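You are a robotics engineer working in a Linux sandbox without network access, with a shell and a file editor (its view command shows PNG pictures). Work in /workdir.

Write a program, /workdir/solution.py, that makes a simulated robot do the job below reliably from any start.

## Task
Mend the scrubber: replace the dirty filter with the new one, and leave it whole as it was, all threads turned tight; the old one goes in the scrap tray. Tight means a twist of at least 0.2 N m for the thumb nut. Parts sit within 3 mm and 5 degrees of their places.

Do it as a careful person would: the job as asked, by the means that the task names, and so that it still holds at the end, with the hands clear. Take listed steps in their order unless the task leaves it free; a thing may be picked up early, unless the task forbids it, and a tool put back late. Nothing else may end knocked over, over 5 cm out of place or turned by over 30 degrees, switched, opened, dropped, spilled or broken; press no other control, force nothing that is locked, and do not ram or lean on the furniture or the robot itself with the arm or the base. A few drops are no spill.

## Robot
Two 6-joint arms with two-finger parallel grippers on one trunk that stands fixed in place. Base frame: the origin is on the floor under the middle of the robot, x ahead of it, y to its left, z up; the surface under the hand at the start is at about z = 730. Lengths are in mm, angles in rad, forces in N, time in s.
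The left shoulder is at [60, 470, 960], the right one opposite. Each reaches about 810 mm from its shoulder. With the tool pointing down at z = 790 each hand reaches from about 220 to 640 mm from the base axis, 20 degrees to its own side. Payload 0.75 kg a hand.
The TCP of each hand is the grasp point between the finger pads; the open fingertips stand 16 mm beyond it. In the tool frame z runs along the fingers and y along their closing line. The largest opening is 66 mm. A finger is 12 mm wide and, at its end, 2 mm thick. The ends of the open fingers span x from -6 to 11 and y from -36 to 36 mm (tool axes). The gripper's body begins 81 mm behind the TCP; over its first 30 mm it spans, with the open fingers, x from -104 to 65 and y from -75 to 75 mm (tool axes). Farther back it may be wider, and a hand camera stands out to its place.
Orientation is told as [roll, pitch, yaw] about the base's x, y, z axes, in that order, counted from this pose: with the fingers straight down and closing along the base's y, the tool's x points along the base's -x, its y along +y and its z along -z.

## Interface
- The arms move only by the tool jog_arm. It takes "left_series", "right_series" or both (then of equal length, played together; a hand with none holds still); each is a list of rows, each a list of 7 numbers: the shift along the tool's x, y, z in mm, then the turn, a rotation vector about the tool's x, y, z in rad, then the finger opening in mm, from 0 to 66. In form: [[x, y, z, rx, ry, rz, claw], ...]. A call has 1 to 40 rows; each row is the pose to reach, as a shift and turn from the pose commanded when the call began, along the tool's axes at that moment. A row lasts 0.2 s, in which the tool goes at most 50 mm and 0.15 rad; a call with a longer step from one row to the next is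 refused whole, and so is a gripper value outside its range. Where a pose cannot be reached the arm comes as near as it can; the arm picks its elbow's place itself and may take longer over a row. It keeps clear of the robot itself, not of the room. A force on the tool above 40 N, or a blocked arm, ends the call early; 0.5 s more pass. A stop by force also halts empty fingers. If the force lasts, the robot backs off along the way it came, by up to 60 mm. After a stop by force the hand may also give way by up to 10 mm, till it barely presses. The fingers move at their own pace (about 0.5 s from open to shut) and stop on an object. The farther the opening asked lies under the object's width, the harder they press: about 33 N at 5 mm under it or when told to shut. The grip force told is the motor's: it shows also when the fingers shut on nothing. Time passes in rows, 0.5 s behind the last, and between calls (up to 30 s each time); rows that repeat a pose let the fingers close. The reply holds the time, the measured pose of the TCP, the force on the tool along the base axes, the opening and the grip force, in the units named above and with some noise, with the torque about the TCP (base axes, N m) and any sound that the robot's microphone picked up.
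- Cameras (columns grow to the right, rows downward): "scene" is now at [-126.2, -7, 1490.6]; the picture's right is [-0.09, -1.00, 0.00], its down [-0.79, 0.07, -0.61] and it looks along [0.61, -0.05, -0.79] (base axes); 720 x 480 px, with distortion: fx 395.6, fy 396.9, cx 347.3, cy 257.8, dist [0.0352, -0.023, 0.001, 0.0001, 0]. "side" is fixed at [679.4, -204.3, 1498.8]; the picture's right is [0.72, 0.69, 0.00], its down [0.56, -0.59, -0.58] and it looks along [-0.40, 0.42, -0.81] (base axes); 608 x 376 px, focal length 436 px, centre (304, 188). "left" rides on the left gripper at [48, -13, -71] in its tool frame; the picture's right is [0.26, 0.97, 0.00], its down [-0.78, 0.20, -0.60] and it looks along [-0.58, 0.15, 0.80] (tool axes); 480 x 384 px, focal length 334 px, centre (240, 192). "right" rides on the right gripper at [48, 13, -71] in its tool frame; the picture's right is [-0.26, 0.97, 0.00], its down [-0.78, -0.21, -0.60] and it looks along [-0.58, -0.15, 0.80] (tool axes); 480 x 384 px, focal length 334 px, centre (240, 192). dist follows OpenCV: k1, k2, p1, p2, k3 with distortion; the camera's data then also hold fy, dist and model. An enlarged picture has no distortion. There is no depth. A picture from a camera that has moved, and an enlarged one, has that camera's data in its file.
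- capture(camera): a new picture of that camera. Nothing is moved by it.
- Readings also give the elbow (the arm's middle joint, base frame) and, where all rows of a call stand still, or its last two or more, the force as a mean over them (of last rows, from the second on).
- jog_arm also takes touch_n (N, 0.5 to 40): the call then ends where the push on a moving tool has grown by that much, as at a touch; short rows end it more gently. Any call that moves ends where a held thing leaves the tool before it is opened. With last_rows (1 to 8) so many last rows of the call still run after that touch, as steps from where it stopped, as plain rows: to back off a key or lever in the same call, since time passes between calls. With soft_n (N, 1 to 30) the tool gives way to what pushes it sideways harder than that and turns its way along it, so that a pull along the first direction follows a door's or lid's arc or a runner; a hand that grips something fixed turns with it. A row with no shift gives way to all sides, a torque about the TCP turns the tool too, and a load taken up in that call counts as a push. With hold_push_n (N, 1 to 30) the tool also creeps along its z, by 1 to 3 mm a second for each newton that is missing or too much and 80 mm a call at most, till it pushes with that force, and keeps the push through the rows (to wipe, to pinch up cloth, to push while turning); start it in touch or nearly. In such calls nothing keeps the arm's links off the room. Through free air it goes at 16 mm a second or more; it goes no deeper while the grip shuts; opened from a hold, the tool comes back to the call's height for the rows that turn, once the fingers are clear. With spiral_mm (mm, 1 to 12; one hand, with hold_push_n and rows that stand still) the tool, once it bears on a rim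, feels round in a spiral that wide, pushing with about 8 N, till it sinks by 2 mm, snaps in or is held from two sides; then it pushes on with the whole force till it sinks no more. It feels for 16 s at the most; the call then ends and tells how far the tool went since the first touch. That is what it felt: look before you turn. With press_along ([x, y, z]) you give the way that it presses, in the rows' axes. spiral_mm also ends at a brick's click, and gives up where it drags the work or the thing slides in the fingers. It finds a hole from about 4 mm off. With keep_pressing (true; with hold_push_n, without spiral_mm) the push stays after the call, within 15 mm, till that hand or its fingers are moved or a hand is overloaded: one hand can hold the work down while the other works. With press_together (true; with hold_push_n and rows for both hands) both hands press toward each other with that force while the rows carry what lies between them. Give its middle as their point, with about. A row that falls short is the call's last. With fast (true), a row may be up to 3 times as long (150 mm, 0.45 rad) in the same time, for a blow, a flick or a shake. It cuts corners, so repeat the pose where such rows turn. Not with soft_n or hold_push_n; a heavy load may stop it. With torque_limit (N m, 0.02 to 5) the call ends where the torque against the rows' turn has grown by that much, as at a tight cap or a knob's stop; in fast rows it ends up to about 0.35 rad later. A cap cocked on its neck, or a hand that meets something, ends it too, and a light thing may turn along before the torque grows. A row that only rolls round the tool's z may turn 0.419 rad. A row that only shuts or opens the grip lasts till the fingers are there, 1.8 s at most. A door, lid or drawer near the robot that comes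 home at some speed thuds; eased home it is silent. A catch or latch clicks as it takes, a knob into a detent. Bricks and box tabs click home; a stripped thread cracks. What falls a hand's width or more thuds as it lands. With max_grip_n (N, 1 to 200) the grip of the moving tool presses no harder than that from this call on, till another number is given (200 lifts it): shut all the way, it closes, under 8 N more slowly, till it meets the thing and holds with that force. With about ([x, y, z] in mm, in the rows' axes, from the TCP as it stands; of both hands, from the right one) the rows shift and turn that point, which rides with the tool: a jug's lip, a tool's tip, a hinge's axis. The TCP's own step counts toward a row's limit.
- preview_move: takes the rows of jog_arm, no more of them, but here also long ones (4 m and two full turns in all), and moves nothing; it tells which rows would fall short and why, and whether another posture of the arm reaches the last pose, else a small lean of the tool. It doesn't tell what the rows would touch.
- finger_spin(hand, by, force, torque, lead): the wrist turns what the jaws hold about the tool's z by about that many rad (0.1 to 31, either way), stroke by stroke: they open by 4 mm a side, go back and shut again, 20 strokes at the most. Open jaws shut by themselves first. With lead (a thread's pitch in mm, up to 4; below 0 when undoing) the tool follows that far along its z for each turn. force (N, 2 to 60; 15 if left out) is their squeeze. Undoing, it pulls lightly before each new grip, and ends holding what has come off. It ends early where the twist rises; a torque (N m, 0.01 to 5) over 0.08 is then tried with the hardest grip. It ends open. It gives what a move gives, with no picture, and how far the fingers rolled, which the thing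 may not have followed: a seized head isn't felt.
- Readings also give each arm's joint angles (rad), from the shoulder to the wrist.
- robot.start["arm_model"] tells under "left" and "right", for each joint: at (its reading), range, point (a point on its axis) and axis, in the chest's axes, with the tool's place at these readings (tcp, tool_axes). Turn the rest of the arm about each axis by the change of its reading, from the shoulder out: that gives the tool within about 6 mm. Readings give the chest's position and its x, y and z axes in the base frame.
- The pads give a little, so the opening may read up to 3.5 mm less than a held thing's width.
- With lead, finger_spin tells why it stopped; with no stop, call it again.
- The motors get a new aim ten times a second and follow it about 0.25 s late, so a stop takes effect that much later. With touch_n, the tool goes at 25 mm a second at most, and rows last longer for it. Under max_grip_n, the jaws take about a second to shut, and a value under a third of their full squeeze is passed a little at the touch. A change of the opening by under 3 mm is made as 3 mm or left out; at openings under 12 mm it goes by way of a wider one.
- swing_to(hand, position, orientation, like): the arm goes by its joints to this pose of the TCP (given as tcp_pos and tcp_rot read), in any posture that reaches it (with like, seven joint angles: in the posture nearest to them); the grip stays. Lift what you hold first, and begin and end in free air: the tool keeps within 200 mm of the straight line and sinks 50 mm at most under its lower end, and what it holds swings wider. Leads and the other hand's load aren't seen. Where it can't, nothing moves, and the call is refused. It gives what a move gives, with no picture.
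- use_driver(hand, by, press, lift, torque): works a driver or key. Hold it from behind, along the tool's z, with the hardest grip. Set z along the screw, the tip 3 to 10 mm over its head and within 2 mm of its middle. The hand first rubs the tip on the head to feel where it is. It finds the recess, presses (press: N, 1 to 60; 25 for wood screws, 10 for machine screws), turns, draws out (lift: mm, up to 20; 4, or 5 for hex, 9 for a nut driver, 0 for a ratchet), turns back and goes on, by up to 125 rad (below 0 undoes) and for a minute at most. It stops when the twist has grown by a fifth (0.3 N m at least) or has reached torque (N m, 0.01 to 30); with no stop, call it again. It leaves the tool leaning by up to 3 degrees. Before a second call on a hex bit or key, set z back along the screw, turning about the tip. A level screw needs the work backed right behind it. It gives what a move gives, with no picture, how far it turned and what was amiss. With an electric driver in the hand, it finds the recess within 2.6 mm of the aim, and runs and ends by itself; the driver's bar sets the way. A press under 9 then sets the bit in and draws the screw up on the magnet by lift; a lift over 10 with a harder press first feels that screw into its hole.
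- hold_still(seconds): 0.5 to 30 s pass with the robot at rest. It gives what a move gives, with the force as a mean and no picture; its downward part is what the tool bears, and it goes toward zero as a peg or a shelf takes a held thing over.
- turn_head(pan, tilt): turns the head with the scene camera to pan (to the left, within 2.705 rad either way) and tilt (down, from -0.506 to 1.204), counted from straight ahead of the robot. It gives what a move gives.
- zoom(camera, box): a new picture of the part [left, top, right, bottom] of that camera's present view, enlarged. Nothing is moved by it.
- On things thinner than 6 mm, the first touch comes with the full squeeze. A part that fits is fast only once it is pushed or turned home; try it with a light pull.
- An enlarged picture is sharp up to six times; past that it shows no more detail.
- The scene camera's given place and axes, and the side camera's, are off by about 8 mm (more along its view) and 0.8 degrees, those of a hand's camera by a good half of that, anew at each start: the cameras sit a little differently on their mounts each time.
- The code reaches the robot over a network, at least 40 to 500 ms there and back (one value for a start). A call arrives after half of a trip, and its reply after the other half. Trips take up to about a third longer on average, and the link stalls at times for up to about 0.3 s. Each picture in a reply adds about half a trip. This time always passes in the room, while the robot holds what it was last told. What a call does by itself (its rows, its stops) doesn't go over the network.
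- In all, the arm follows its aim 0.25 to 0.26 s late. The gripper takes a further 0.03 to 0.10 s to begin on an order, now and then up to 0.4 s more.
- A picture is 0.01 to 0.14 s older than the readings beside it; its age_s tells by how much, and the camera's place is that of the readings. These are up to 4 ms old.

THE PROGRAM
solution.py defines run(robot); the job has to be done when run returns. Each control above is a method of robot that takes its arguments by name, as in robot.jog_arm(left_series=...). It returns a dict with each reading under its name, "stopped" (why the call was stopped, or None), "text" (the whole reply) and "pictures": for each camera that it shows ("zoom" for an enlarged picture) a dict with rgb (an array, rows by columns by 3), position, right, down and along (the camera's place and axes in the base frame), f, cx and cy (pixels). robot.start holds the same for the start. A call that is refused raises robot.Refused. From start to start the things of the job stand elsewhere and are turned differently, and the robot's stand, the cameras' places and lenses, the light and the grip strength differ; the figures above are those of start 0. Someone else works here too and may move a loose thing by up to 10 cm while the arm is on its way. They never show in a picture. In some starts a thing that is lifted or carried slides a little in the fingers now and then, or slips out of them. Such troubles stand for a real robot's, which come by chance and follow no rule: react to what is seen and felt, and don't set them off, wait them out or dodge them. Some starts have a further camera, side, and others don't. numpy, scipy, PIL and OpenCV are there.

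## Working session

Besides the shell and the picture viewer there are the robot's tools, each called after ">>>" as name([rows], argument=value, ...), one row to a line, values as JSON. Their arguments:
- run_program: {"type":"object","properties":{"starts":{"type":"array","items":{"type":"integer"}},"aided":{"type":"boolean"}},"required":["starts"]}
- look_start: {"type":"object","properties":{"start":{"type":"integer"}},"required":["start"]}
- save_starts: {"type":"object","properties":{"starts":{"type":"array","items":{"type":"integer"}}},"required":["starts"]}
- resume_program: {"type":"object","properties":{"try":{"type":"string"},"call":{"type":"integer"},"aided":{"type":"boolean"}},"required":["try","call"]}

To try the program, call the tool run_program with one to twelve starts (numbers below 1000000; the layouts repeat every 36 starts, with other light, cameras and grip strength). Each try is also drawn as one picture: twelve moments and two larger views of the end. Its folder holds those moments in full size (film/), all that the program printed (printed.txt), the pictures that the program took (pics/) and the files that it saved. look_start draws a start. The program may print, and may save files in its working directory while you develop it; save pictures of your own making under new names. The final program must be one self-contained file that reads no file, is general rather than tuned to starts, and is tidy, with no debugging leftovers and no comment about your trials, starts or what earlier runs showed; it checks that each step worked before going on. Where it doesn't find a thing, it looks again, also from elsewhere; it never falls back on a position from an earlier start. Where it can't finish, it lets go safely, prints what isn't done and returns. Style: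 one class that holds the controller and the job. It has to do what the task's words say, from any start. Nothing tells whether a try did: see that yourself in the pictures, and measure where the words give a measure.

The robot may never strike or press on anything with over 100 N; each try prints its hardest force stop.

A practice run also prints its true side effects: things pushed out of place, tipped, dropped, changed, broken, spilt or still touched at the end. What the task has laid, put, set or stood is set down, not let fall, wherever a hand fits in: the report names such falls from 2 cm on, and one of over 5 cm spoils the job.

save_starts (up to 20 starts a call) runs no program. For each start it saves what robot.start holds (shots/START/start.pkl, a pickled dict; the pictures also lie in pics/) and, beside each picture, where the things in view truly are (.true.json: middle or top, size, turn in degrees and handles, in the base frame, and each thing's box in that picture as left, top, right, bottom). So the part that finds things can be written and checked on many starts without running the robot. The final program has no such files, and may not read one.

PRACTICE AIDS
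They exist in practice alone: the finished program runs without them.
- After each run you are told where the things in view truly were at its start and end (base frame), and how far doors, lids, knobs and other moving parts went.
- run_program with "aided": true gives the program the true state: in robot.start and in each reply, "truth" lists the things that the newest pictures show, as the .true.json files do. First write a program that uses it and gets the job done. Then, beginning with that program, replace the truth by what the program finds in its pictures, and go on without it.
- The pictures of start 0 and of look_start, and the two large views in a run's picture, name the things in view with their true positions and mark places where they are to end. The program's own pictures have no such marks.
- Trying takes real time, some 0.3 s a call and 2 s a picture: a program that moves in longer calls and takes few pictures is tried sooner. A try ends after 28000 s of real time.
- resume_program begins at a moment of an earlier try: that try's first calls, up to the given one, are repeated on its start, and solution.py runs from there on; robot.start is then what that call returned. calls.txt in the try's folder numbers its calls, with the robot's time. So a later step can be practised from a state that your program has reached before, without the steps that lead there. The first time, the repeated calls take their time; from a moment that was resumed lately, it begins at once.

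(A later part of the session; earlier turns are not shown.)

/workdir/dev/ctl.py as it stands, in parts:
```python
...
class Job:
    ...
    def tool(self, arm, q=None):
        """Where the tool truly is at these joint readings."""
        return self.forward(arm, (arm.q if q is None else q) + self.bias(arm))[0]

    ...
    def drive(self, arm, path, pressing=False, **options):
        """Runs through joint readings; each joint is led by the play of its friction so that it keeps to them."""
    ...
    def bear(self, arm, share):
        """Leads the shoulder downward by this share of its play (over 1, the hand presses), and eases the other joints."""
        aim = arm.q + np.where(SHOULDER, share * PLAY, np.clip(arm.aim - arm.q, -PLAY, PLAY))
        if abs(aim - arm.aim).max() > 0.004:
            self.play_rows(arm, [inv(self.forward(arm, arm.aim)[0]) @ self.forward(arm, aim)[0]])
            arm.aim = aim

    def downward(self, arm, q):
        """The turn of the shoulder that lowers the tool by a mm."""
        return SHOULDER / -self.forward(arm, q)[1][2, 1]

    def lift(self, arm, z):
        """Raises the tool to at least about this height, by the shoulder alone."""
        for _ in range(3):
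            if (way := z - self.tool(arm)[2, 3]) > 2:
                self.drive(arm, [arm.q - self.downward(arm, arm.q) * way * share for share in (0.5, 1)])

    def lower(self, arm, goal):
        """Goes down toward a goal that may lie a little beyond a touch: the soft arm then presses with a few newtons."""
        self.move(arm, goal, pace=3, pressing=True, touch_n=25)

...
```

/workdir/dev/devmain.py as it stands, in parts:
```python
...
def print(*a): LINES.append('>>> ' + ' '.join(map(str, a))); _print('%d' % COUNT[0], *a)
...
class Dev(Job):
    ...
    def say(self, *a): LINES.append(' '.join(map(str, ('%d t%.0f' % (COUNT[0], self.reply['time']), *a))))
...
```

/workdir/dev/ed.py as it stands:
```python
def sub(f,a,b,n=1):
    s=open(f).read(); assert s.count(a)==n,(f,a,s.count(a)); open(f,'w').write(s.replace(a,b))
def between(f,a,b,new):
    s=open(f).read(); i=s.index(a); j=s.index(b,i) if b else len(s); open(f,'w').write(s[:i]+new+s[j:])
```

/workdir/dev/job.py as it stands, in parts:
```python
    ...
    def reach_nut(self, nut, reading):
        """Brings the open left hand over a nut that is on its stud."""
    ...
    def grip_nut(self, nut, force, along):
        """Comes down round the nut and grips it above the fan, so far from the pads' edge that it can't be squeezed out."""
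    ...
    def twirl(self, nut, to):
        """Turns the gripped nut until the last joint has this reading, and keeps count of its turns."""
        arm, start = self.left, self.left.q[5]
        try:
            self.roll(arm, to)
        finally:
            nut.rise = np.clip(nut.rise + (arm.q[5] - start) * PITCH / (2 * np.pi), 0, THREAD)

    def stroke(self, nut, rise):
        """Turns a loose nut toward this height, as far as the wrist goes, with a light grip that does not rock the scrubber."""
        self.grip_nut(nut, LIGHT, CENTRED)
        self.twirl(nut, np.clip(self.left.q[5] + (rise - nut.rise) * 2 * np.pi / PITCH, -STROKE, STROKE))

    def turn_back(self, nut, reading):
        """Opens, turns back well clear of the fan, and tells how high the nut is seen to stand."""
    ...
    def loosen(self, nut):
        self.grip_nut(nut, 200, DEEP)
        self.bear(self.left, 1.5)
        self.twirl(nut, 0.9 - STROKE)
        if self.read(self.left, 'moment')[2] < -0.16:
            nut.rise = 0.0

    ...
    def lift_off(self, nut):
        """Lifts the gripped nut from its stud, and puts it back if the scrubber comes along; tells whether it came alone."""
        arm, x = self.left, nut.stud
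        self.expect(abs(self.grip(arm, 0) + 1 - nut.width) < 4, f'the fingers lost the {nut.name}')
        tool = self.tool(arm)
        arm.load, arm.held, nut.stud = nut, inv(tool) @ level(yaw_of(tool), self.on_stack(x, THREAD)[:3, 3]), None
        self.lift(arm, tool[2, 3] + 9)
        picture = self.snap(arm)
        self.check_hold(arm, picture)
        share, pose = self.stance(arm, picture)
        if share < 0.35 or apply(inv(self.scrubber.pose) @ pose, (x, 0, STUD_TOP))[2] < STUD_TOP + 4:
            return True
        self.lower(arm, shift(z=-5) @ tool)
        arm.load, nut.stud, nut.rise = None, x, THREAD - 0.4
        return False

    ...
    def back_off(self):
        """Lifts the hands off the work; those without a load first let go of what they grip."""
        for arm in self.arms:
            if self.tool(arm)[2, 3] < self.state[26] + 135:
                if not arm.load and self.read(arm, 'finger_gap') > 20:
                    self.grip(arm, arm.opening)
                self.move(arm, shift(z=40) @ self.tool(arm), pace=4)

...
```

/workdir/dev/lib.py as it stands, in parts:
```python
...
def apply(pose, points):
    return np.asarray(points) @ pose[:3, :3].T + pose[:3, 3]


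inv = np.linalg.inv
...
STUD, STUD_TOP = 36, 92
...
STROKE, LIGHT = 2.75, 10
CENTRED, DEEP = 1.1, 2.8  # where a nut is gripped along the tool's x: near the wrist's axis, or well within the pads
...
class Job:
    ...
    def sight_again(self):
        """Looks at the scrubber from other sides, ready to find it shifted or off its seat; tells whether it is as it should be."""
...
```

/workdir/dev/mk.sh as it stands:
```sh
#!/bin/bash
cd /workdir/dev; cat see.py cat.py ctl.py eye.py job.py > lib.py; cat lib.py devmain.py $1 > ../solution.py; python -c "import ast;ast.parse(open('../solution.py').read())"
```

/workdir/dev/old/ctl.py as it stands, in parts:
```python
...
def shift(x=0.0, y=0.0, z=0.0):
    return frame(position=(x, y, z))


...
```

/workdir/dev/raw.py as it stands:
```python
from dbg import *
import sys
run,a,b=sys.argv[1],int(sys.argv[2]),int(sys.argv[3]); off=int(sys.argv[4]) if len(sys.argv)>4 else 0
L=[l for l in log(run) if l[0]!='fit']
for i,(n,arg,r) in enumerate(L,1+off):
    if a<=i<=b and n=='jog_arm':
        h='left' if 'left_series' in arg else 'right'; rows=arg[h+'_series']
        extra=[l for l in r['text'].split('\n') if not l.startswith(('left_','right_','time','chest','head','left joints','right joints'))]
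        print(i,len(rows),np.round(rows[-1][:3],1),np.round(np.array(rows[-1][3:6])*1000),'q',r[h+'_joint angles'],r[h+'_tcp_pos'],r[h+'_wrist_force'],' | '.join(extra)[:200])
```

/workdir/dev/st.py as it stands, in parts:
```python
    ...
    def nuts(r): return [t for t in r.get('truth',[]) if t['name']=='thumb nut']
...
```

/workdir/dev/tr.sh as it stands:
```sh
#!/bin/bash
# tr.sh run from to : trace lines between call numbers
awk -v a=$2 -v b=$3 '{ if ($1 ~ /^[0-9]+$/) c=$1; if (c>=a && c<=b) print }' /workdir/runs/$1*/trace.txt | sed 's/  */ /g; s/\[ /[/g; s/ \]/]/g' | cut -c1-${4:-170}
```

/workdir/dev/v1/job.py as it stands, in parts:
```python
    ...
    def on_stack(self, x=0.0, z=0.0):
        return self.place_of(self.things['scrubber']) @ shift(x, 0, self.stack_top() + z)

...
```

```bash
cd /workdir/dev; python - <<'E'
from ed import *
between('ctl.py','    def lift(self','    def lower','''    def lift(self, arm, z, up=1):
        """Raises the tool to at least about this height by the shoulder alone, or lets it sink to there."""
        for _ in range(3 if up > 0 else 6):
            if up * (way := z - self.tool(arm)[2, 3]) > 2:
                self.drive(arm, [arm.q - self.downward(arm, arm.q) * way * share for share in (0.5, 1)])

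''')
sub('job.py','''        if share < 0.35 or apply(inv(self.scrubber.pose) @ pose, (x, 0, STUD_TOP))[2] < STUD_TOP + 4:
            return True
        self.lower(arm, shift(z=-5) @ tool)
''','''        risen, along = (self.tool(arm) - tool)[2, 3], apply(inv(self.scrubber.pose) @ pose, (x, 0, STUD_TOP))[2] - STUD_TOP
        if risen > 5 and (share < 0.35 or along < risen / 2):
            return True
        self.lift(arm, tool[2, 3] - 1, -1)
''')
E
cat > r.py <<'E'
RESUME, FIRST, LAST, CAP = '/workdir/runs/022_start113/ck_2_145.pkl', 2, 2, 3000
def experiment(self):
    nut, arm = self.nuts[1], self.left
    self.reach_nut(nut, -STROKE); self.loosen(nut); self.turn_back(nut, -STROKE); self.stroke(nut, 5); self.turn_back(nut, -STROKE)
    def base():
        t = [t for t in self.reply.get('truth', []) if t['name'] == 'scrubber fan']
        return (t[0]['centre'][2] - 815, t[0]['tilt']) if t else (np.nan, np.nan)
    for i in range(78):
        lead = (0.5, 0.9, 1.3)[i % 3]
        try:
            self.grip_nut(nut, LIGHT, CENTRED); z0 = self.tool(arm)[2, 3]
            if lead > 0.5: self.bear(arm, lead)
            z1, b1 = self.tool(arm)[2, 3], base()
            self.twirl(nut, -np.sign(arm.q[5]) * STROKE)
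            z2, b2 = self.tool(arm)[2, 3], base()
            self.say('EXP', lead, '%.1f %.1f' % (z1 - z0, z2 - z0), *b1, *b2, '%.1f' % (z2 - 16.3 - self.on_stack()[2, 3]))
            self.turn_back(nut, arm.q[5])
        except InterruptedError as e:
            self.say('EXPFAIL', lead, e); self.back_off(); self.sight_again(); self.reach_nut(nut, -STROKE if nut.rise < 2 else STROKE)
Dev.steps = lambda self: [('x', lambda: experiment(self))]
E
./mk.sh r.py
```

```text
(no output)
```

>>> resume_program(try="022_start113", call=145, aided=true)

```text
start 113: the program ran to its end; ended at 1830 s after 1182 calls; force stops 0; side effects: none; picture: runs/027_start113/film.png
truly, at the start (base frame, mm): filter middle [348.0, -98.0, 748.0], turned 135.0 degrees; carbon cartridge middle [430.0, 35.0, 796.0], turned -90.0 degrees; scrubber fan middle [430.0, 35.0, 815.0], turned -90.0 degrees; thumb nut middle [430.0, 71.0, 829.0], turned -90.0 degrees; thumb nut middle [430.0, -1.0, 829.0], turned -90.0 degrees; dirty filter middle [430.0, 35.0, 776.0], turned -90.0 degrees; scrap top [450.0, 200.0, 743.0], turned -90.0 degrees; pump spray bottle middle [340.0, 317.0, 785.0], turned -90.0 degrees; air scrubber base middle [430.0, 35.0, 785.0], turned -90.0 degrees; scrap tray middle [450.0, 200.0, 751.0], turned -90.0 degrees; adhesive cap middle [272.0, 315.0, 742.0], turned -90.0 degrees; air scrubber project board middle [495.0, 35.0, 737.0], turned -90.0 degrees; bed adhesive stick middle [340.0, 383.0, 773.0], turned -90.0 degrees; spray cap middle [272.0, 375.0, 743.0], turned -90.0 degrees; cleaning caddy middle [375.0, -321.0, 747.0], turned -90.0 degrees; round dusting brush middle [552.0, -265.0, 773.0], turned -90.0 degrees
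truly, at the end (base frame, mm): filter middle [348.0, -97.0, 748.0], turned 135.0 degrees; carbon cartridge middle [430.0, 37.0, 796.0], turned -90.0 degrees; scrubber fan middle [431.0, 37.0, 815.0], turned -90.0 degrees; thumb nut middle [296.0, 66.0, 745.0], turned -13.0 degrees; thumb nut middle [429.0, 0.0, 830.0], turned -96.0 degrees; dirty filter middle [429.0, 36.0, 776.0], turned -90.0 degrees; scrap top [450.0, 201.0, 743.0], turned -90.0 degrees; air scrubber base middle [430.0, 36.0, 785.0], turned -90.0 degrees; air scrubber project board middle [495.0, 36.0, 737.0], turned -90.0 degrees; scrap tray middle [450.0, 201.0, 751.0], turned -90.0 degrees; scrubber leaflet middle [673.0, 36.0, 872.0], turned -90.0 degrees; cleaning caddy middle [375.0, -321.0, 747.0], turned -90.0 degrees; round dusting brush middle [552.0, -265.0, 773.0], turned -90.0 degrees; fan lead plug middle [238.0, -539.0, 735.0], turned -180.0 degrees; switch lead plug middle [326.0, -547.0, 735.0], turned -180.0 degrees; motor lead plug middle [282.0, -563.0, 735.0], turned -180.0 degrees
1327 The scrubber has its new filter, both nuts are tight and the dirty filter lies in the scrap tray.
1327 t 1829.9 cpu 84
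```

```bash
cd /workdir/dev; grep EXPFAIL ../runs/027*/trace.txt; python - <<'E'
import numpy as np,glob
np.set_printoptions(precision=1,suppress=True,linewidth=200)
R=np.array([[float(v) for v in l.split()[3:]] for l in open(glob.glob('/workdir/runs/027*/trace.txt')[0]) if ' EXP ' in l])
for k in (0.5,0.9,1.3):
    r=R[R[:,0]==k]; print(k,len(r)); print(' dz',np.sort(r[:,2])); print(' fanz',np.sort(r[:,5]).astype(int),'\n tilt',np.sort(r[:,6]).astype(int)); print(' tips',np.sort(r[:,7])[:8])
E
```

```text
0.5 26
 dz [-4.5 -3.5 -2.9 -2.4 -2.4 -2.  -1.9 -1.1 -1.  -1.  -0.9 -0.6 -0.3 -0.1  0.3  0.3  0.5  0.6  0.7  0.7  0.8  1.2  1.5  1.5  1.6  2.2]
 fanz [0 0 0 0 0 0 0 0 0 0 0 0 0 0 0 0 0 1 1 1 1 1 1 2 2 2] 
 tilt [0 0 0 0 0 0 0 0 0 0 0 0 0 0 0 0 0 0 0 1 1 1 1 1 1 1]
 tips [1.7 2.3 2.8 2.9 3.4 3.6 3.6 4. ]
0.9 26
 dz [-7.9 -6.4 -4.8 -4.4 -4.1 -4.1 -3.8 -3.5 -3.4 -2.9 -2.8 -2.7 -2.7 -2.3 -1.9 -1.8 -1.8 -1.3 -1.1 -0.9 -0.8 -0.7 -0.2 -0.   0.1  0.3]
 fanz [0 0 0 0 0 0 0 0 0 0 0 0 0 0 0 0 0 0 0 0 0 0 1 1 1 2] 
 tilt [0 0 0 0 0 0 0 0 0 0 0 0 0 0 0 0 0 0 0 0 0 0 0 1 1 1]
 tips [-0.3 -0.   0.1  0.2  0.3  0.6  1.2  2.5]
1.3 26
 dz [-8.3 -7.2 -7.  -6.7 -6.5 -5.9 -5.5 -5.4 -5.3 -5.1 -5.1 -5.  -4.7 -4.3 -4.2 -4.1 -3.6 -3.6 -3.6 -3.4 -3.  -2.9 -2.8 -2.7 -2.7 -1.6]
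 fanz [0 0 0 0 0 0 0 0 0 0 0 0 0 0 0 0 0 0 0 0 0 0 0 1 2 2] 
 tilt [0 0 0 0 0 0 0 0 0 0 0 0 0 0 0 0 0 0 0 0 0 1 1 1 1 2]
 tips [-0.7 -0.5 -0.3 -0.2 -0.2 -0.2  0.2  0.2]
```

```bash
cd /workdir/dev; cat > r.py <<'E'
import glob
RESUME, FIRST, LAST, CAP = '/workdir/runs/022_start110/ck_9_393.pkl', 9, 9, 760
E
./mk.sh r.py
```

```text
(no output)
```

>>> resume_program(try="022_start110", call=393, aided=true)

```text
start 110: the program ran to its end; ended at 761 s after 104 calls; force stops 0; side effects: none; picture: runs/028_start110/film.png
truly, at the start (base frame, mm): filter middle [316.0, -25.0, 748.0], turned -160.0 degrees; carbon cartridge middle [380.0, 85.0, 796.0], turned -90.0 degrees; scrubber fan middle [380.0, 85.0, 815.0], turned -90.0 degrees; thumb nut middle [380.0, 121.0, 829.0], turned -90.0 degrees; thumb nut middle [380.0, 49.0, 829.0], turned -90.0 degrees; dirty filter middle [380.0, 85.0, 776.0], turned -90.0 degrees; scrap top [400.0, 250.0, 743.0], turned -90.0 degrees; scrap tray middle [400.0, 250.0, 751.0], turned -90.0 degrees; pump spray bottle middle [290.0, 367.0, 785.0], turned -90.0 degrees; air scrubber base middle [380.0, 85.0, 785.0], turned -90.0 degrees; air scrubber project board middle [445.0, 85.0, 737.0], turned -90.0 degrees; bed adhesive stick middle [290.0, 433.0, 773.0], turned -90.0 degrees; adhesive cap middle [222.0, 365.0, 742.0], turned -90.0 degrees; scrubber leaflet middle [624.0, 85.0, 872.0], turned -90.0 degrees; spray cap middle [222.0, 425.0, 743.0], turned -90.0 degrees; yellow cloth middle [429.0, 465.0, 756.0], its own corners [[440.0, 469.0, 735.0], [531.0, 411.0, 772.0], [492.0, 428.0, 764.0], [356.0, 507.0, 731.0]], 22% lying open
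truly, at the end (base frame, mm): filter middle [380.0, 85.0, 776.0], turned 90.0 degrees; carbon cartridge middle [380.0, 85.0, 796.0], turned -90.0 degrees; scrubber fan middle [379.0, 85.0, 815.0], turned -90.0 degrees; thumb nut middle [380.0, 121.0, 833.0], turned -88.0 degrees; thumb nut middle [290.0, 113.0, 745.0], turned -15.0 degrees; dirty filter middle [401.0, 246.0, 752.0], turned 2.0 degrees; scrap top [401.0, 250.0, 743.0], turned -90.0 degrees; air scrubber base middle [380.0, 85.0, 785.0], turned -90.0 degrees; air scrubber project board middle [445.0, 85.0, 737.0], turned -90.0 degrees; scrap tray middle [401.0, 250.0, 751.0], turned -90.0 degrees; scrubber leaflet middle [624.0, 85.0, 872.0], turned -90.0 degrees; pump spray bottle middle [290.0, 367.0, 785.0], turned -90.0 degrees; cleaning caddy middle [325.0, -271.0, 747.0], turned -90.0 degrees; motor lead plug middle [388.0, -457.0, 735.0], turned -90.0 degrees; switch lead plug middle [276.0, -497.0, 735.0], turned 180.0 degrees; adhesive cap middle [222.0, 365.0, 742.0], turned -90.0 degrees
423 Trying again: the left nut is not where it was set down.
497 Traceback (most recent call last):
  File "solution.py", line 1578, in run
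    try: j.run()
         ~~~~~^^
  File "solution.py", line 1479, in run
    self.attempt(step)
    ~~~~~~~~~~~~^^^^^^
  File "solution.py", line 1461, in attempt
    return step()
  File "solution.py", line 1565, in wrapped_step
    return step()
  File "solution.py", line 1442, in <lambda>
    ('tighten the left nut', lambda: self.fasten(left, -STUD)),
                                     ~~~~~~~~~~~^^^^^^^^^^^^^
  File "solution.py", line 1411, in fasten
    self.screw_down(nut)
    ~~~~~~~~~~~~~~~^^^^^
  File "solution.py", line 1368, in screw_down
    self.stroke(nut, 0.08)
    ~~~~~~~~~~~^^^^^^^^^^^
  File "solution.py", line 1259, in stroke
    self.grip_nut(nut, LIGHT, CENTRED)
    ~~~~~~~~~~~~~^^^^^^^^^^^^^^^^^^^^^
  File "solution.py", line 1237, in grip_nut
    self.bear(arm, 0.6)
    ~~~~~~~~~^^^^^^^^^^
  File "solution.py", line 555, in bear
    self.play_rows(arm, [inv(self.forward(arm, arm.aim)[0]) @ self.forward(arm, aim)[0]])
    ~~~~~~~~~~~~~~^^^^^^^^^^^^^^^^^^^^^^^^^^^^^^^^^^^^^^^^^^^^^^^^^^^^^^^^^^^^^^^^^^^^^^^
  File "solution.py", line 1555, in play_rows
    r = super().play_rows(arm, aims, **k)
  File "solution.py", line 509, in play_rows
    stopped = self.call('jog_arm', **{arm.hand + '_series': rows}, **options)['stopped']
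              ~~~~~~~~~^^^^^^^^^^^^^^^^^^^^^^^^^^^^^^^^^^^^^^^^^^^^^^^^^^^^^^
  File "solution.py", line 1513, in call
    if self.reply['time'] > CAP: raise SystemError('cap')
                                 ^^^^^^^^^^^^^^^^^^^^^^^^
SystemError: cap

497 t 760.7 cpu 17
```

```bash
cd /workdir/dev; ./tr.sh 028 0 470 150 | grep -v "roll J7" | head -56; cat > r.py <<'E'
RESUME, FIRST, LAST, CAP = '/workdir/runs/022_start123/ck_10_712.pkl', 10, 10, 1380
E
./mk.sh r.py
```

```text
393 t598 ===== 9 tighten the left nut
394 t602 TRUE tray 401,250,751,-90,0; fan 379,85,815,-90,0; cart 380,85,796,-90,0; old 401,246,752,2,0; new 379,85,776,90,0; nut 203,188,745,-29,0 290
395 t605 TRUE base 380,85,785,-90,0
396 t605 spots left nut 
398 t609 spots left nut 0.59 [206.6 183.6 738.8] y89 t0.0
400 t612 look left left nut True #1 0.63 [-0.1 -0.5 -1. 0.4 0.4 0.] [206.9 183.7 738.5] y89 t0.0
402 t614 look left left nut True #2 0.52 [-0. 0. -0.1 0.1 0.2 -0.] [206.8 183.8 738.7] y89 t0.0
402 t614 plan left nut left 0.45 [8.2 0. 20.2] [206.8 183.8 738.7] y-1 t0.0
404 t616 look left left nut True #3 0.51 [0.2 -0.2 -0.6 -0.3 0.2 0.] [206.9 183.8 738.5] y-1 t0.0
406 t618 settle 2 False [17.2 -9.6 -114. 18.9 31.8 54.3]
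407 t618 look left left nut True #4 0.93 [0.1 -0.1 -0.1 0. 0. 0.] [206.9 183.7 738.7] y-1 t0.0
409 t625 settle 2 True [-1.3 0.4 -0.4 0.1 0.1 -0.4]
410 t627 move [215.5 182.6 760.5] [-0.4 1. -0.6 0.2 0.3 0.] [-2.5, 2.9, 1.9]
413 t630 settle 3 True [-0.2 0.2 -1.1 -0.2 -0.2 -0.3]
415 t633 TRUE nut 205,186,764,-29,1
415 t633 move [217.3 181.9 778.5] [-1.8 1.9 -3.7 0.8 0.6 0.1] [3.6, -4.3, -3.2]
416 t633 hold left nut True #5 0.44 [0.2 0.1 0.2 0.1 1.2 0.] [1.6 -0.1 -0.7 -0.2 -24.7 -0.2]
417 t633 spots scrap tray 0.03 [384.5 274.6 738.7] y86 t0.0
417 t633 place left nut [271.4 148.1 738.8] y89 t0.0
418 t640 TRUE nut 266,154,776,61,2
419 t640 hold left nut True #7 0.44 [-0.2 0. 0.5 -0. 0.5 0.] [1.2 -0.1 -0.3 -0.2 -24.3 -0.2]
420 t643 STOP row 14 (left hand): touch
420 t643 TRUE nut 265,154,746,62,1
420 t643 move press [269.5 155.4 757.7] [1.9 0.7 -4.3 0.2 -0.4 0.6] [-0.1, -2.8, 1.7]
423 t646 look left left nut False #8 0.57 [1.6 0.3 2.3 0. 0. 0.] [269.3 147.3 737.1] y89 t0.5
>>> Trying again: the left nut is not where it was set down.
425 t650 move [270. 156.2 837.4] [0.3 -0.2 -0.6 0.3 -0. -0.] [-1.6, 0.3, -3.6]
425 t650 ===== 9 tighten the left nut
428 t657 spots left nut 
430 t660 spots left nut 0.48 [268.3 148.8 738.5] y89 t0.0
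432 t664 look left left nut True #10 0.77 [0.4 -0.9 -0.6 0.1 0.2 -0.] [269.1 149.3 738.5] y89 t0.0
434 t667 look left left nut True #11 0.73 [0. 0.2 -1. 0. 0.2 -0.] [268.5 149.3 738.4] y89 t0.0
434 t667 plan left nut left 0 [1.1 0. 21.8] [268.5 149.3 738.4] y-91 t0.0
436 t671 look left left nut True #12 0.68 [0.1 0.4 0.2 -0.4 -0.2 -0.] [268.9 149.2 738.7] y-91 t0.0
437 t673 settle 1 True [-1. -1.4 -0.6 -0. 0.1 0.]
438 t673 look left left nut True #13 0.44 [-0.6 -0.4 0.8 -0.7 0. 0.] [268.6 149.6 739.] y-91 t0.0
439 t676 move [268.2 147. 762.7] [0.4 1.5 -0.9 0.2 0.1 -0.3] [0.5, -1.3, 1.4]
441 t678 settle 2 True [0.6 -0.5 -0.5 -0.2 -0.3 0.2]
443 t680 TRUE nut 265,152,763,63,2
443 t680 move [269.4 147.7 778.3] [-1. 1.5 -2.4 0.6 0.3 -0.3] [1.2, -2.8, -3.2]
444 t680 hold left nut True #14 0.46 [0.7 0. -0.6 -0.2 -0.7 0.] [0.4 0.3 -0.7 -0. -0.9 0.3]
445 t688 TRUE nut 378,122,860,-95,2
446 t688 hold left nut True #15 0.59 [-0.4 -0.1 0.3 -0.4 1.2 0.] [-0. 0.2 -0.4 -0.4 0.3 0.3]
446 t688 sight left True #17 0.57 [0.1 3. 1.7 2.4 0.6 0.] s1 [382.5 79.5 739.] -90.4 [-1 -1 2 35 -40 38] [-36.9 -2. 30.1]
447 t692 TRUE nut 381,120,853,-95,2
447 t692 settle 1 True [-1.3 1.5 -2.6 -0.5 -0.3 -0.1]
448 t692 hold left nut True #18 0.54 [0.3 -0.2 -0.2 -0.5 -0.9 -0.] [0.3 -0. -0.5 -0.9 -0.6 0.3]
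448 t692 sight left True #19 0.72 [-1.3 1.3 0.5 0.9 0.1 -0.1] s14 [382.6 80.1 738.7] -90.5 [-1 2 -1 37 -37 37] [-34.3 0.7 21.9]
449 t693 TRUE nut 379,119,849,-95,2
449 t693 settle 1 True [-1.6 -0.3 -1.7 0.2 0. -0.2]
451 t695 TRUE nut 378,117,848,-95,2
459 t704 TRUE nut 377,119,847,-95,2
459 t704 settle 9 True [0.3 -0.4 1.2 -0. 0. 0.]
460 t707 TRUE nut 377,120,838,-95,2
460 t707 dab [-0.3 0.2 1.2 0.2 0.2 -0.] [-4.5, 3.1, 13.1] h 6.8
461 t707 hold left nut True #20 0.53 [-0.2 -0.1 0.2 -0.1 0.2 0.] [0.1 -0.1 -0.3 -1. -0.4 0.3]
```

>>> resume_program(try="022_start123", call=712, aided=true)

```text
start 123: the program ran to its end; ended at 1381 s after 84 calls; force stops 0; side effects: af nut1 is still touched; picture: runs/029_start123/film.png
truly, at the start (base frame, mm): filter middle [381.0, -143.0, 748.0], turned -178.0 degrees; carbon cartridge middle [430.0, 35.0, 796.0], turned -90.0 degrees; scrubber fan middle [430.0, 35.0, 815.0], turned -90.0 degrees; thumb nut middle [430.0, 71.0, 829.0], turned -90.0 degrees; thumb nut middle [430.0, -1.0, 829.0], turned -90.0 degrees; dirty filter middle [430.0, 35.0, 776.0], turned -90.0 degrees; scrap top [450.0, 200.0, 743.0], turned -90.0 degrees; air scrubber base middle [430.0, 35.0, 785.0], turned -90.0 degrees; pump spray bottle middle [340.0, 317.0, 785.0], turned -90.0 degrees; scrap tray middle [450.0, 200.0, 751.0], turned -90.0 degrees; adhesive cap middle [272.0, 315.0, 742.0], turned -90.0 degrees; air scrubber project board middle [495.0, 35.0, 737.0], turned -90.0 degrees; cleaning caddy middle [375.0, -321.0, 747.0], turned -90.0 degrees; bed adhesive stick middle [340.0, 383.0, 773.0], turned -90.0 degrees; round dusting brush middle [552.0, -265.0, 773.0], turned -90.0 degrees; spray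 cap middle [272.0, 375.0, 743.0], turned -90.0 degrees
truly, at the end (base frame, mm): filter middle [429.0, 35.0, 776.0], turned 90.0 degrees; carbon cartridge middle [429.0, 35.0, 796.0], turned -90.0 degrees; scrubber fan middle [430.0, 35.0, 815.0], turned -91.0 degrees; thumb nut middle [429.0, 71.0, 829.0], turned 105.0 degrees; thumb nut middle [429.0, -1.0, 832.0], turned 34.0 degrees; dirty filter middle [445.0, 202.0, 752.0], turned 0.0 degrees; scrap top [450.0, 200.0, 743.0], turned -90.0 degrees; air scrubber base middle [429.0, 35.0, 785.0], turned -90.0 degrees; air scrubber project board middle [495.0, 35.0, 737.0], turned -90.0 degrees; scrap tray middle [450.0, 200.0, 751.0], turned -90.0 degrees; scrubber leaflet middle [674.0, 35.0, 872.0], turned -90.0 degrees; cleaning caddy middle [375.0, -321.0, 747.0], turned -90.0 degrees; round dusting brush middle [552.0, -265.0, 773.0], turned -90.0 degrees; switch lead plug middle [326.0, -547.0, 735.0], turned -180.0 degrees; fan lead plug middle [238.0, -539.0, 735.0], turned -180.0 degrees; motor lead plug middle [438.0, -507.0, 735.0], turned -90.0 degrees
796 Traceback (most recent call last):
  File "solution.py", line 1578, in run
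    try: j.run()
         ~~~~~^^
  File "solution.py", line 1479, in run
    self.attempt(step)
    ~~~~~~~~~~~~^^^^^^
  File "solution.py", line 1461, in attempt
    return step()
  File "solution.py", line 1565, in wrapped_step
    return step()
  File "solution.py", line 1443, in <lambda>
    ('tighten the right nut', lambda: self.fasten(right, STUD)),
                                      ~~~~~~~~~~~^^^^^^^^^^^^^
  File "solution.py", line 1411, in fasten
    self.screw_down(nut)
    ~~~~~~~~~~~~~~~^^^^^
  File "solution.py", line 1368, in screw_down
    self.stroke(nut, 0.08)
    ~~~~~~~~~~~^^^^^^^^^^^
  File "solution.py", line 1260, in stroke
    self.twirl(nut, np.clip(self.left.q[5] + (rise - nut.rise) * 2 * np.pi / PITCH, -STROKE, STROKE))
    ~~~~~~~~~~^^^^^^^^^^^^^^^^^^^^^^^^^^^^^^^^^^^^^^^^^^^^^^^^^^^^^^^^^^^^^^^^^^^^^^^^^^^^^^^^^^^^^^^
  File "solution.py", line 1253, in twirl
    self.roll(arm, to)
    ~~~~~~~~~^^^^^^^^^
  File "solution.py", line 649, in roll
    self.play_rows(arm, [level(-by * (i + 1) / count) for i in range(count)])
    ~~~~~~~~~~~~~~^^^^^^^^^^^^^^^^^^^^^^^^^^^^^^^^^^^^^^^^^^^^^^^^^^^^^^^^^^^
  File "solution.py", line 1555, in play_rows
    r = super().play_rows(arm, aims, **k)
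  File "solution.py", line 509, in play_rows
    stopped = self.call('jog_arm', **{arm.hand + '_series': rows}, **options)['stopped']
              ~~~~~~~~~^^^^^^^^^^^^^^^^^^^^^^^^^^^^^^^^^^^^^^^^^^^^^^^^^^^^^^
  File "solution.py", line 1513, in call
    if self.reply['time'] > CAP: raise SystemError('cap')
                                 ^^^^^^^^^^^^^^^^^^^^^^^^
SystemError: cap

796 t 1381.0 cpu 6
```

```bash
cd /workdir/dev; ./tr.sh 029 0 770 150 | grep -v "roll J7" | head -50
```

```text
712 t1244 ===== 10 tighten the right nut
713 t1246 TRUE base 430,35,785,-90,0; tray 450,200,751,-90,0; fan 430,36,815,-91,0; cart 429,35,796,-90,0; old 445,202,752,0,0; new 429,35,776,90,0; n
714 t1246 spots right nut 0.42 [412.1 11.5 823.9] y90 t0.0; 0.09 [435.9 9.5 823.9] y90 t0.0
716 t1248 look left right nut False #2 0.23 [-8.6 4. -2.5 -0.3 -0.4 0.] [429.4 -2.2 829.7] y-90 t0.0
718 t1250 look left right nut True #3 0.73 [-0.8 -0.1 -1. 0.2 0.7 0.] [412.2 10.7 822.9] y90 t0.0
720 t1254 look left right nut True #4 0.62 [0.1 0.5 0.1 -0.2 -0. 0.] [411.7 10.9 823.] y90 t0.0
720 t1254 plan right nut left 0 [1.1 0. 21.8] [411.7 10.9 823.] y-45 t0.0
722 t1257 look left right nut True #5 0.72 [-0.1 0. 0.6 -0.2 0.5 0.] [411.6 11. 823.6] y-45 t0.0
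724 t1261 settle 2 True [-0.7 1.7 0.9 0.3 0.4 -0.3]
725 t1261 look left right nut True #6 0.61 [-0.5 0.8 0.4 0.5 0. 0.] [411.9 11.9 824.] y-45 t0.0
726 t1263 settle 1 True [0.5 -0.4 2.8 -0.3 -0. -0.2]
727 t1265 move [414. 10.3 854.3] [-1.4 0.8 -7.5 0.3 0.4 -0.1] [1.2, -2.6, 1.2]
728 t1267 settle 1 True [-0.1 0. -1.1 0.1 -0.1 0.4]
730 t1270 TRUE nut 410,16,839,135,1
730 t1270 move [410.5 13.9 855.8] [2.1 -2.8 5.1 -1. -0.7 0.] [-0.4, 0.4, -4.5]
731 t1270 hold right nut True #7 0.54 [-0.2 -0.1 -1.2 0.1 0.9 0.] [-1.3 0.2 -1.3 0.4 0.9 0.5]
732 t1276 TRUE nut 434,-2,867,-73,4
733 t1276 hold right nut True #8 0.55 [0.1 0.1 -0.4 0.1 0.2 -0.] [-1.1 0.2 -1.7 0.5 1.1 0.5]
733 t1276 sight left True #9 0.74 [0.5 0.9 -1.7 0.5 -0.9 -0.1] s15 [428.4 35.5 740.2] -90.5 [7 -7 2 -19 9 5] [37.8 4.7 38.1]
734 t1279 TRUE nut 429,-1,849,-73,2
734 t1279 settle 1 True [1.3 -0.2 0.1 2.3 1.5 0.2]
735 t1279 hold right nut True #10 0.55 [0.7 0. -0.6 0. -1.3 -0.] [-0.5 0.2 -2.3 0.6 -0.2 0.5]
735 t1279 sight left True #11 0.67 [-0. 0.1 -0.5 0.3 -0.6 -0.] s8 [427.4 36.7 740.5] -90.6 [8 -11 9 -20 10 6] [36.5 -0.8 19.4]
736 t1281 TRUE nut 427,-3,847,-73,2
736 t1281 settle 1 True [-0.5 -0.1 -1. 0. 0. -0.2]
738 t1285 TRUE nut 426,-2,838,-73,1
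738 t1285 dab [0.6 0. 0.1 1.3 1.2 -0.2] [-6.6, 8.2, 4.9] h 7.9
739 t1285 hold right nut True #12 0.51 [0.4 -0.4 -0.5 0.2 -0.2 -0.] [-0. -0.1 -2.8 0.8 -0.3 0.5]
739 t1285 sight left True #13 0.65 [-0.1 -0.1 -0.6 0.3 -0.4 0.1] s4 [426.8 37.3 740.8] -90.5 [8 -14 13 -20 11 6] [37.4 -3.6 7.6]
740 t1287 TRUE nut 427,-3,850,-73,2
740 t1287 lift 1 3.9
741 t1288 TRUE nut 432,-5,849,-73,3
742 t1290 TRUE nut 430,-1,843,-73,2
742 t1290 settle 2 True [-0.1 -1.2 2.9 -0.3 -0.4 -0.2]
743 t1291 TRUE nut 431,-1,849,-72,2
744 t1293 TRUE nut 428,0,843,-73,1
745 t1294 TRUE nut 429,-1,838,-73,1
745 t1294 settle 2 True [1. -0.7 3. -0.5 -0.2 0.1]
746 t1297 TRUE nut 429,0,835,-73,0
746 t1297 dab [0.3 -0.9 2.5 1.3 0.9 0.1] [3.1, -2.1, 7.9] h 5.6
747 t1297 hold right nut True #14 0.54 [-0. 0.3 0. -0.1 -0.9 -0.] [-0.2 0.1 -2.4 0.7 -1.3 0.5]
747 t1297 sight left True #15 0.67 [0.1 0.2 0. 0.4 -0.3 0.1] s4 [426.2 37.8 740.9] -90.4 [8 -15 17 -19 11 7] [35.8 -0.2 5.4]
749 t1300 TRUE nut 428,0,835,-158,1
752 t1305 lift 1 2.7
754 t1307 sight left True #16 0.63 [-0.1 -0.3 -0.3 0.1 -0.3 0.] s2 [425.8 38.2 740.9] -90.4 [8 -16 18 -20 11 7] 
754 t1307 rise 5.28 exp 5.76 #17 0.56 [0.5 -0.1 -0.5 -0.1 0.1 -0.]
757 t1312 settle 2 True [0.3 0.5 -0.3 0.8 0.5 -0.1]
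760 t1319 TRUE nut 429,0,835,-109,1
762 t1322 lift 1 1.1
764 t1326 sight left True #18 0.63 [0. 0.1 0. 0.1 -0.2 -0.3] s1 [425.7 38.4 741.] -90.6 [8 -17 19 -20 12 7] 
```

```bash
cd /workdir/dev; python raw.py 028 403 409 393 | cut -c1-420; python raw.py 028 418 420 393 | cut -c1-420;  python dbg.py 028 3 4 8 12
```

```text
403 11 [-27.4   3.3  26.6] [ 251.  434. -962.] q [1.11, 0.047, 0.0, 2.276, -0.037, 0.843, 0.08] [192.9, 214.2, 852.3] [-0.7, 2.4, 0.1] left hand out of reach, approached as far as the arm can: row 1 (row 1: the arm would meet the robot's body; short by 4.0 mm and 0.122 rad)
405 11 [-29.5   3.4  65.7] [ 251.  436. -952.] q [1.11, 0.047, 0.0, 2.274, -0.037, 0.843, 0.08] [193.0, 214.1, 852.3] [-1.4, 1.7, 1.5] left hand out of reach, approached as far as the arm can: row 1 (row 1: the arm would meet the robot's body; short by 7.0 mm and 0.105 rad)
406 2 [-13.3   0.6 -54. ] [  11. -180.   -5.] q [1.108, -0.106, 0.0, 2.276, -0.031, 0.841, 0.077] [198.5, 202.4, 897.3] [0.4, -1.4, -2.1] 
408 16 [-26.    3.2  76. ] [ 240.  454. -954.] q [0.874, 0.335, 0.0, 2.0, 0.408, 1.054, 0.51] [220.3, 171.1, 832.9] [-3.1, 2.5, 0.3] 
409 9 [-10.7  26.8  48.4] [-117.   66.  -67.] q [0.869, 0.482, 0.0, 2.0, 0.37, 1.04, 0.552] [213.0, 192.5, 782.5] [-2.2, 2.6, 1.9] 
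418 27 [-42.6 -25.1 -19.2] [  630.   -17. -1429.] q [0.827, 0.323, 0.0, 2.248, 0.826, 0.426, 1.585] [261.9, 160.4, 789.6] [1.0, -0.7, 2.0] 
420 14 [-9.3 -3.6 36.4] [ 6. 16.  9.] q [0.829, 0.433, 0.0, 2.243, 1.073, 0.372, 1.312] [260.6, 156.2, 757.4] [-0.1, -2.8, 1.7] stopped in row 14 (left hand): the force on the tool changed by as much as was asked; the commanded pose now lies on the row's line, as far along as the tool got
```

View /tmp/a.png

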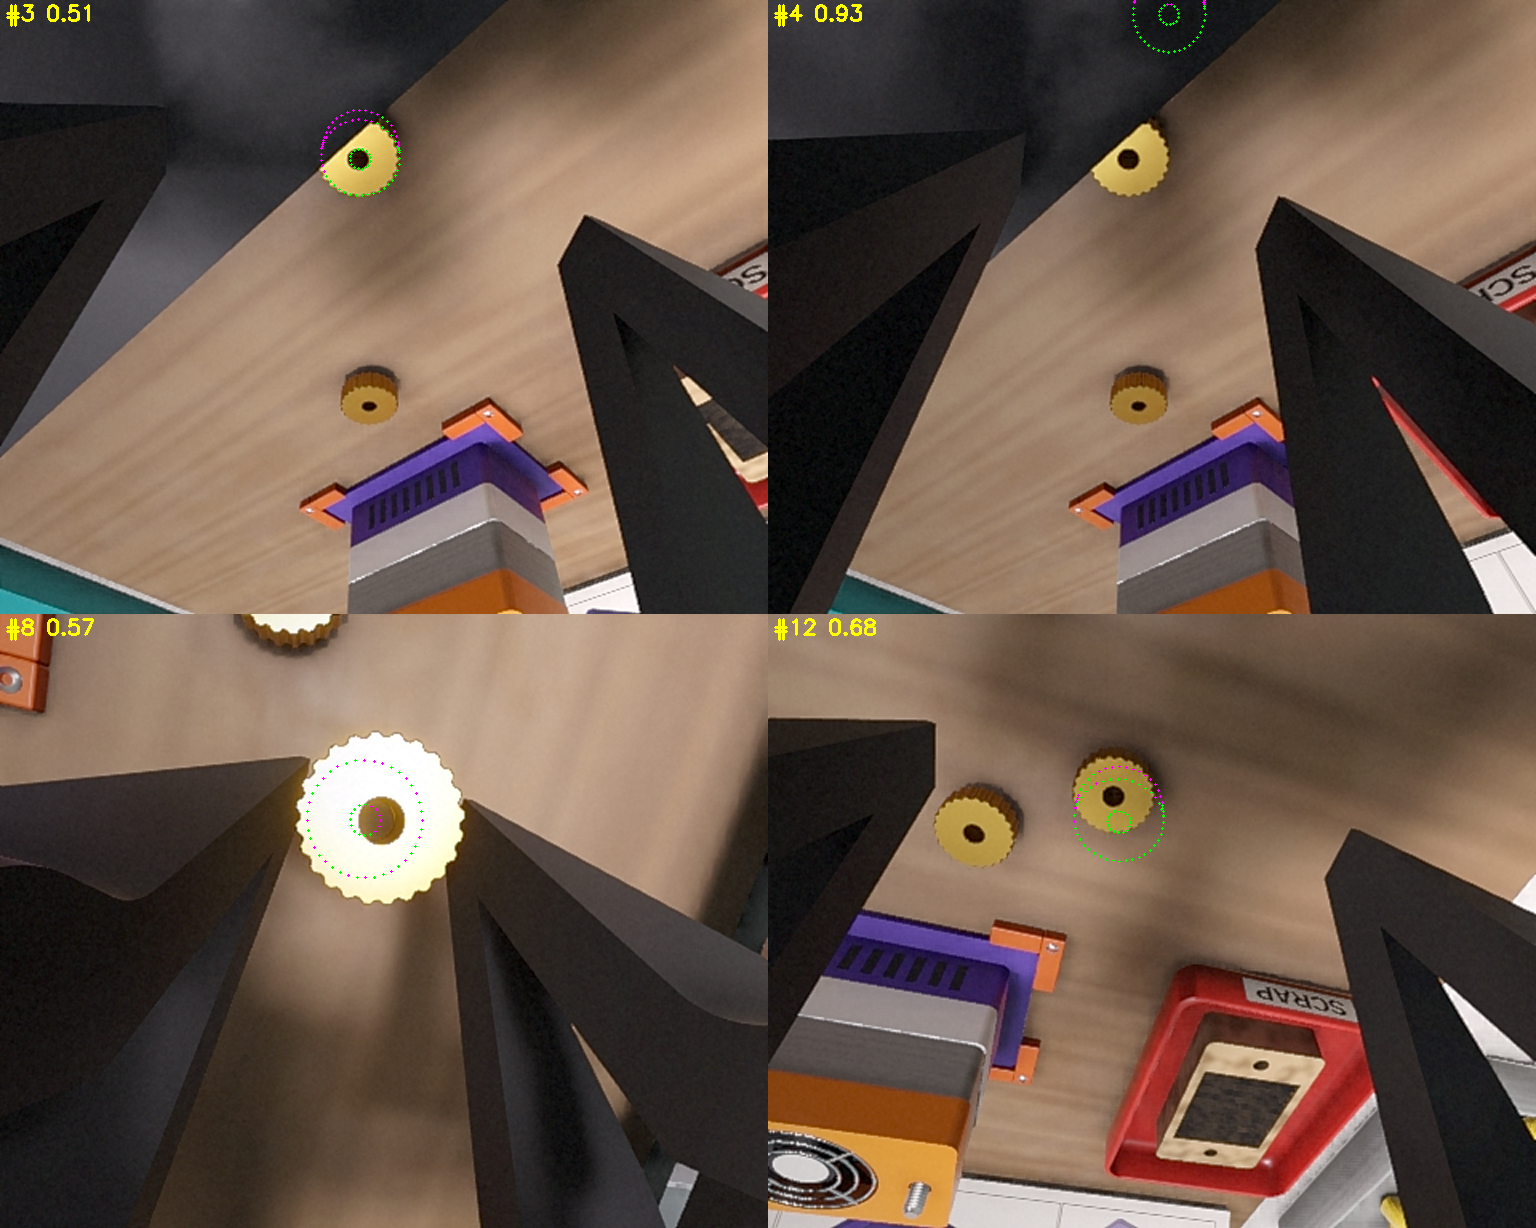

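```bash
cd /workdir/dev; ls; wc -l see.py cat.py ctl.py eye.py job.py devmain.py; cat mk.sh m.py
```

```text
an1.py
an2.py
an3.py
an4.py
an5.py
an6.py
an7.py
base.py
c2.py
c3.py
cat.py
col.py
creep.py
ctl.py
dbg.py
devmain.py
e1.py
e10.py
e2.py
e3.py
e4.py
e5.py
e6.py
e7.py
e8.py
e9.py
ecc.py
ed.py
eye.py
fing.py
job.py
kin.py
lib.py
m.py
mk.sh
old
p1.py
r.py
raw.py
see.py
st.py
t1.py
t10.py
t2.py
t3.py
t4.py
t5.py
t6.py
t7.py
t8.py
t9.py
tr.sh
tw.py
v1
v2
v3
v4
v5
v6
v7
vis.py
zs.py
  283 see.py
   57 cat.py
  310 ctl.py
  305 eye.py
  529 job.py
   98 devmain.py
 1582 total
#!/bin/bash
cd /workdir/dev; cat see.py cat.py ctl.py eye.py job.py > lib.py; cat lib.py devmain.py $1 > ../solution.py; python -c "import ast;ast.parse(open('../solution.py').read())"
RESUME, FIRST, LAST, CAP = None, 0, 11, 1750
```

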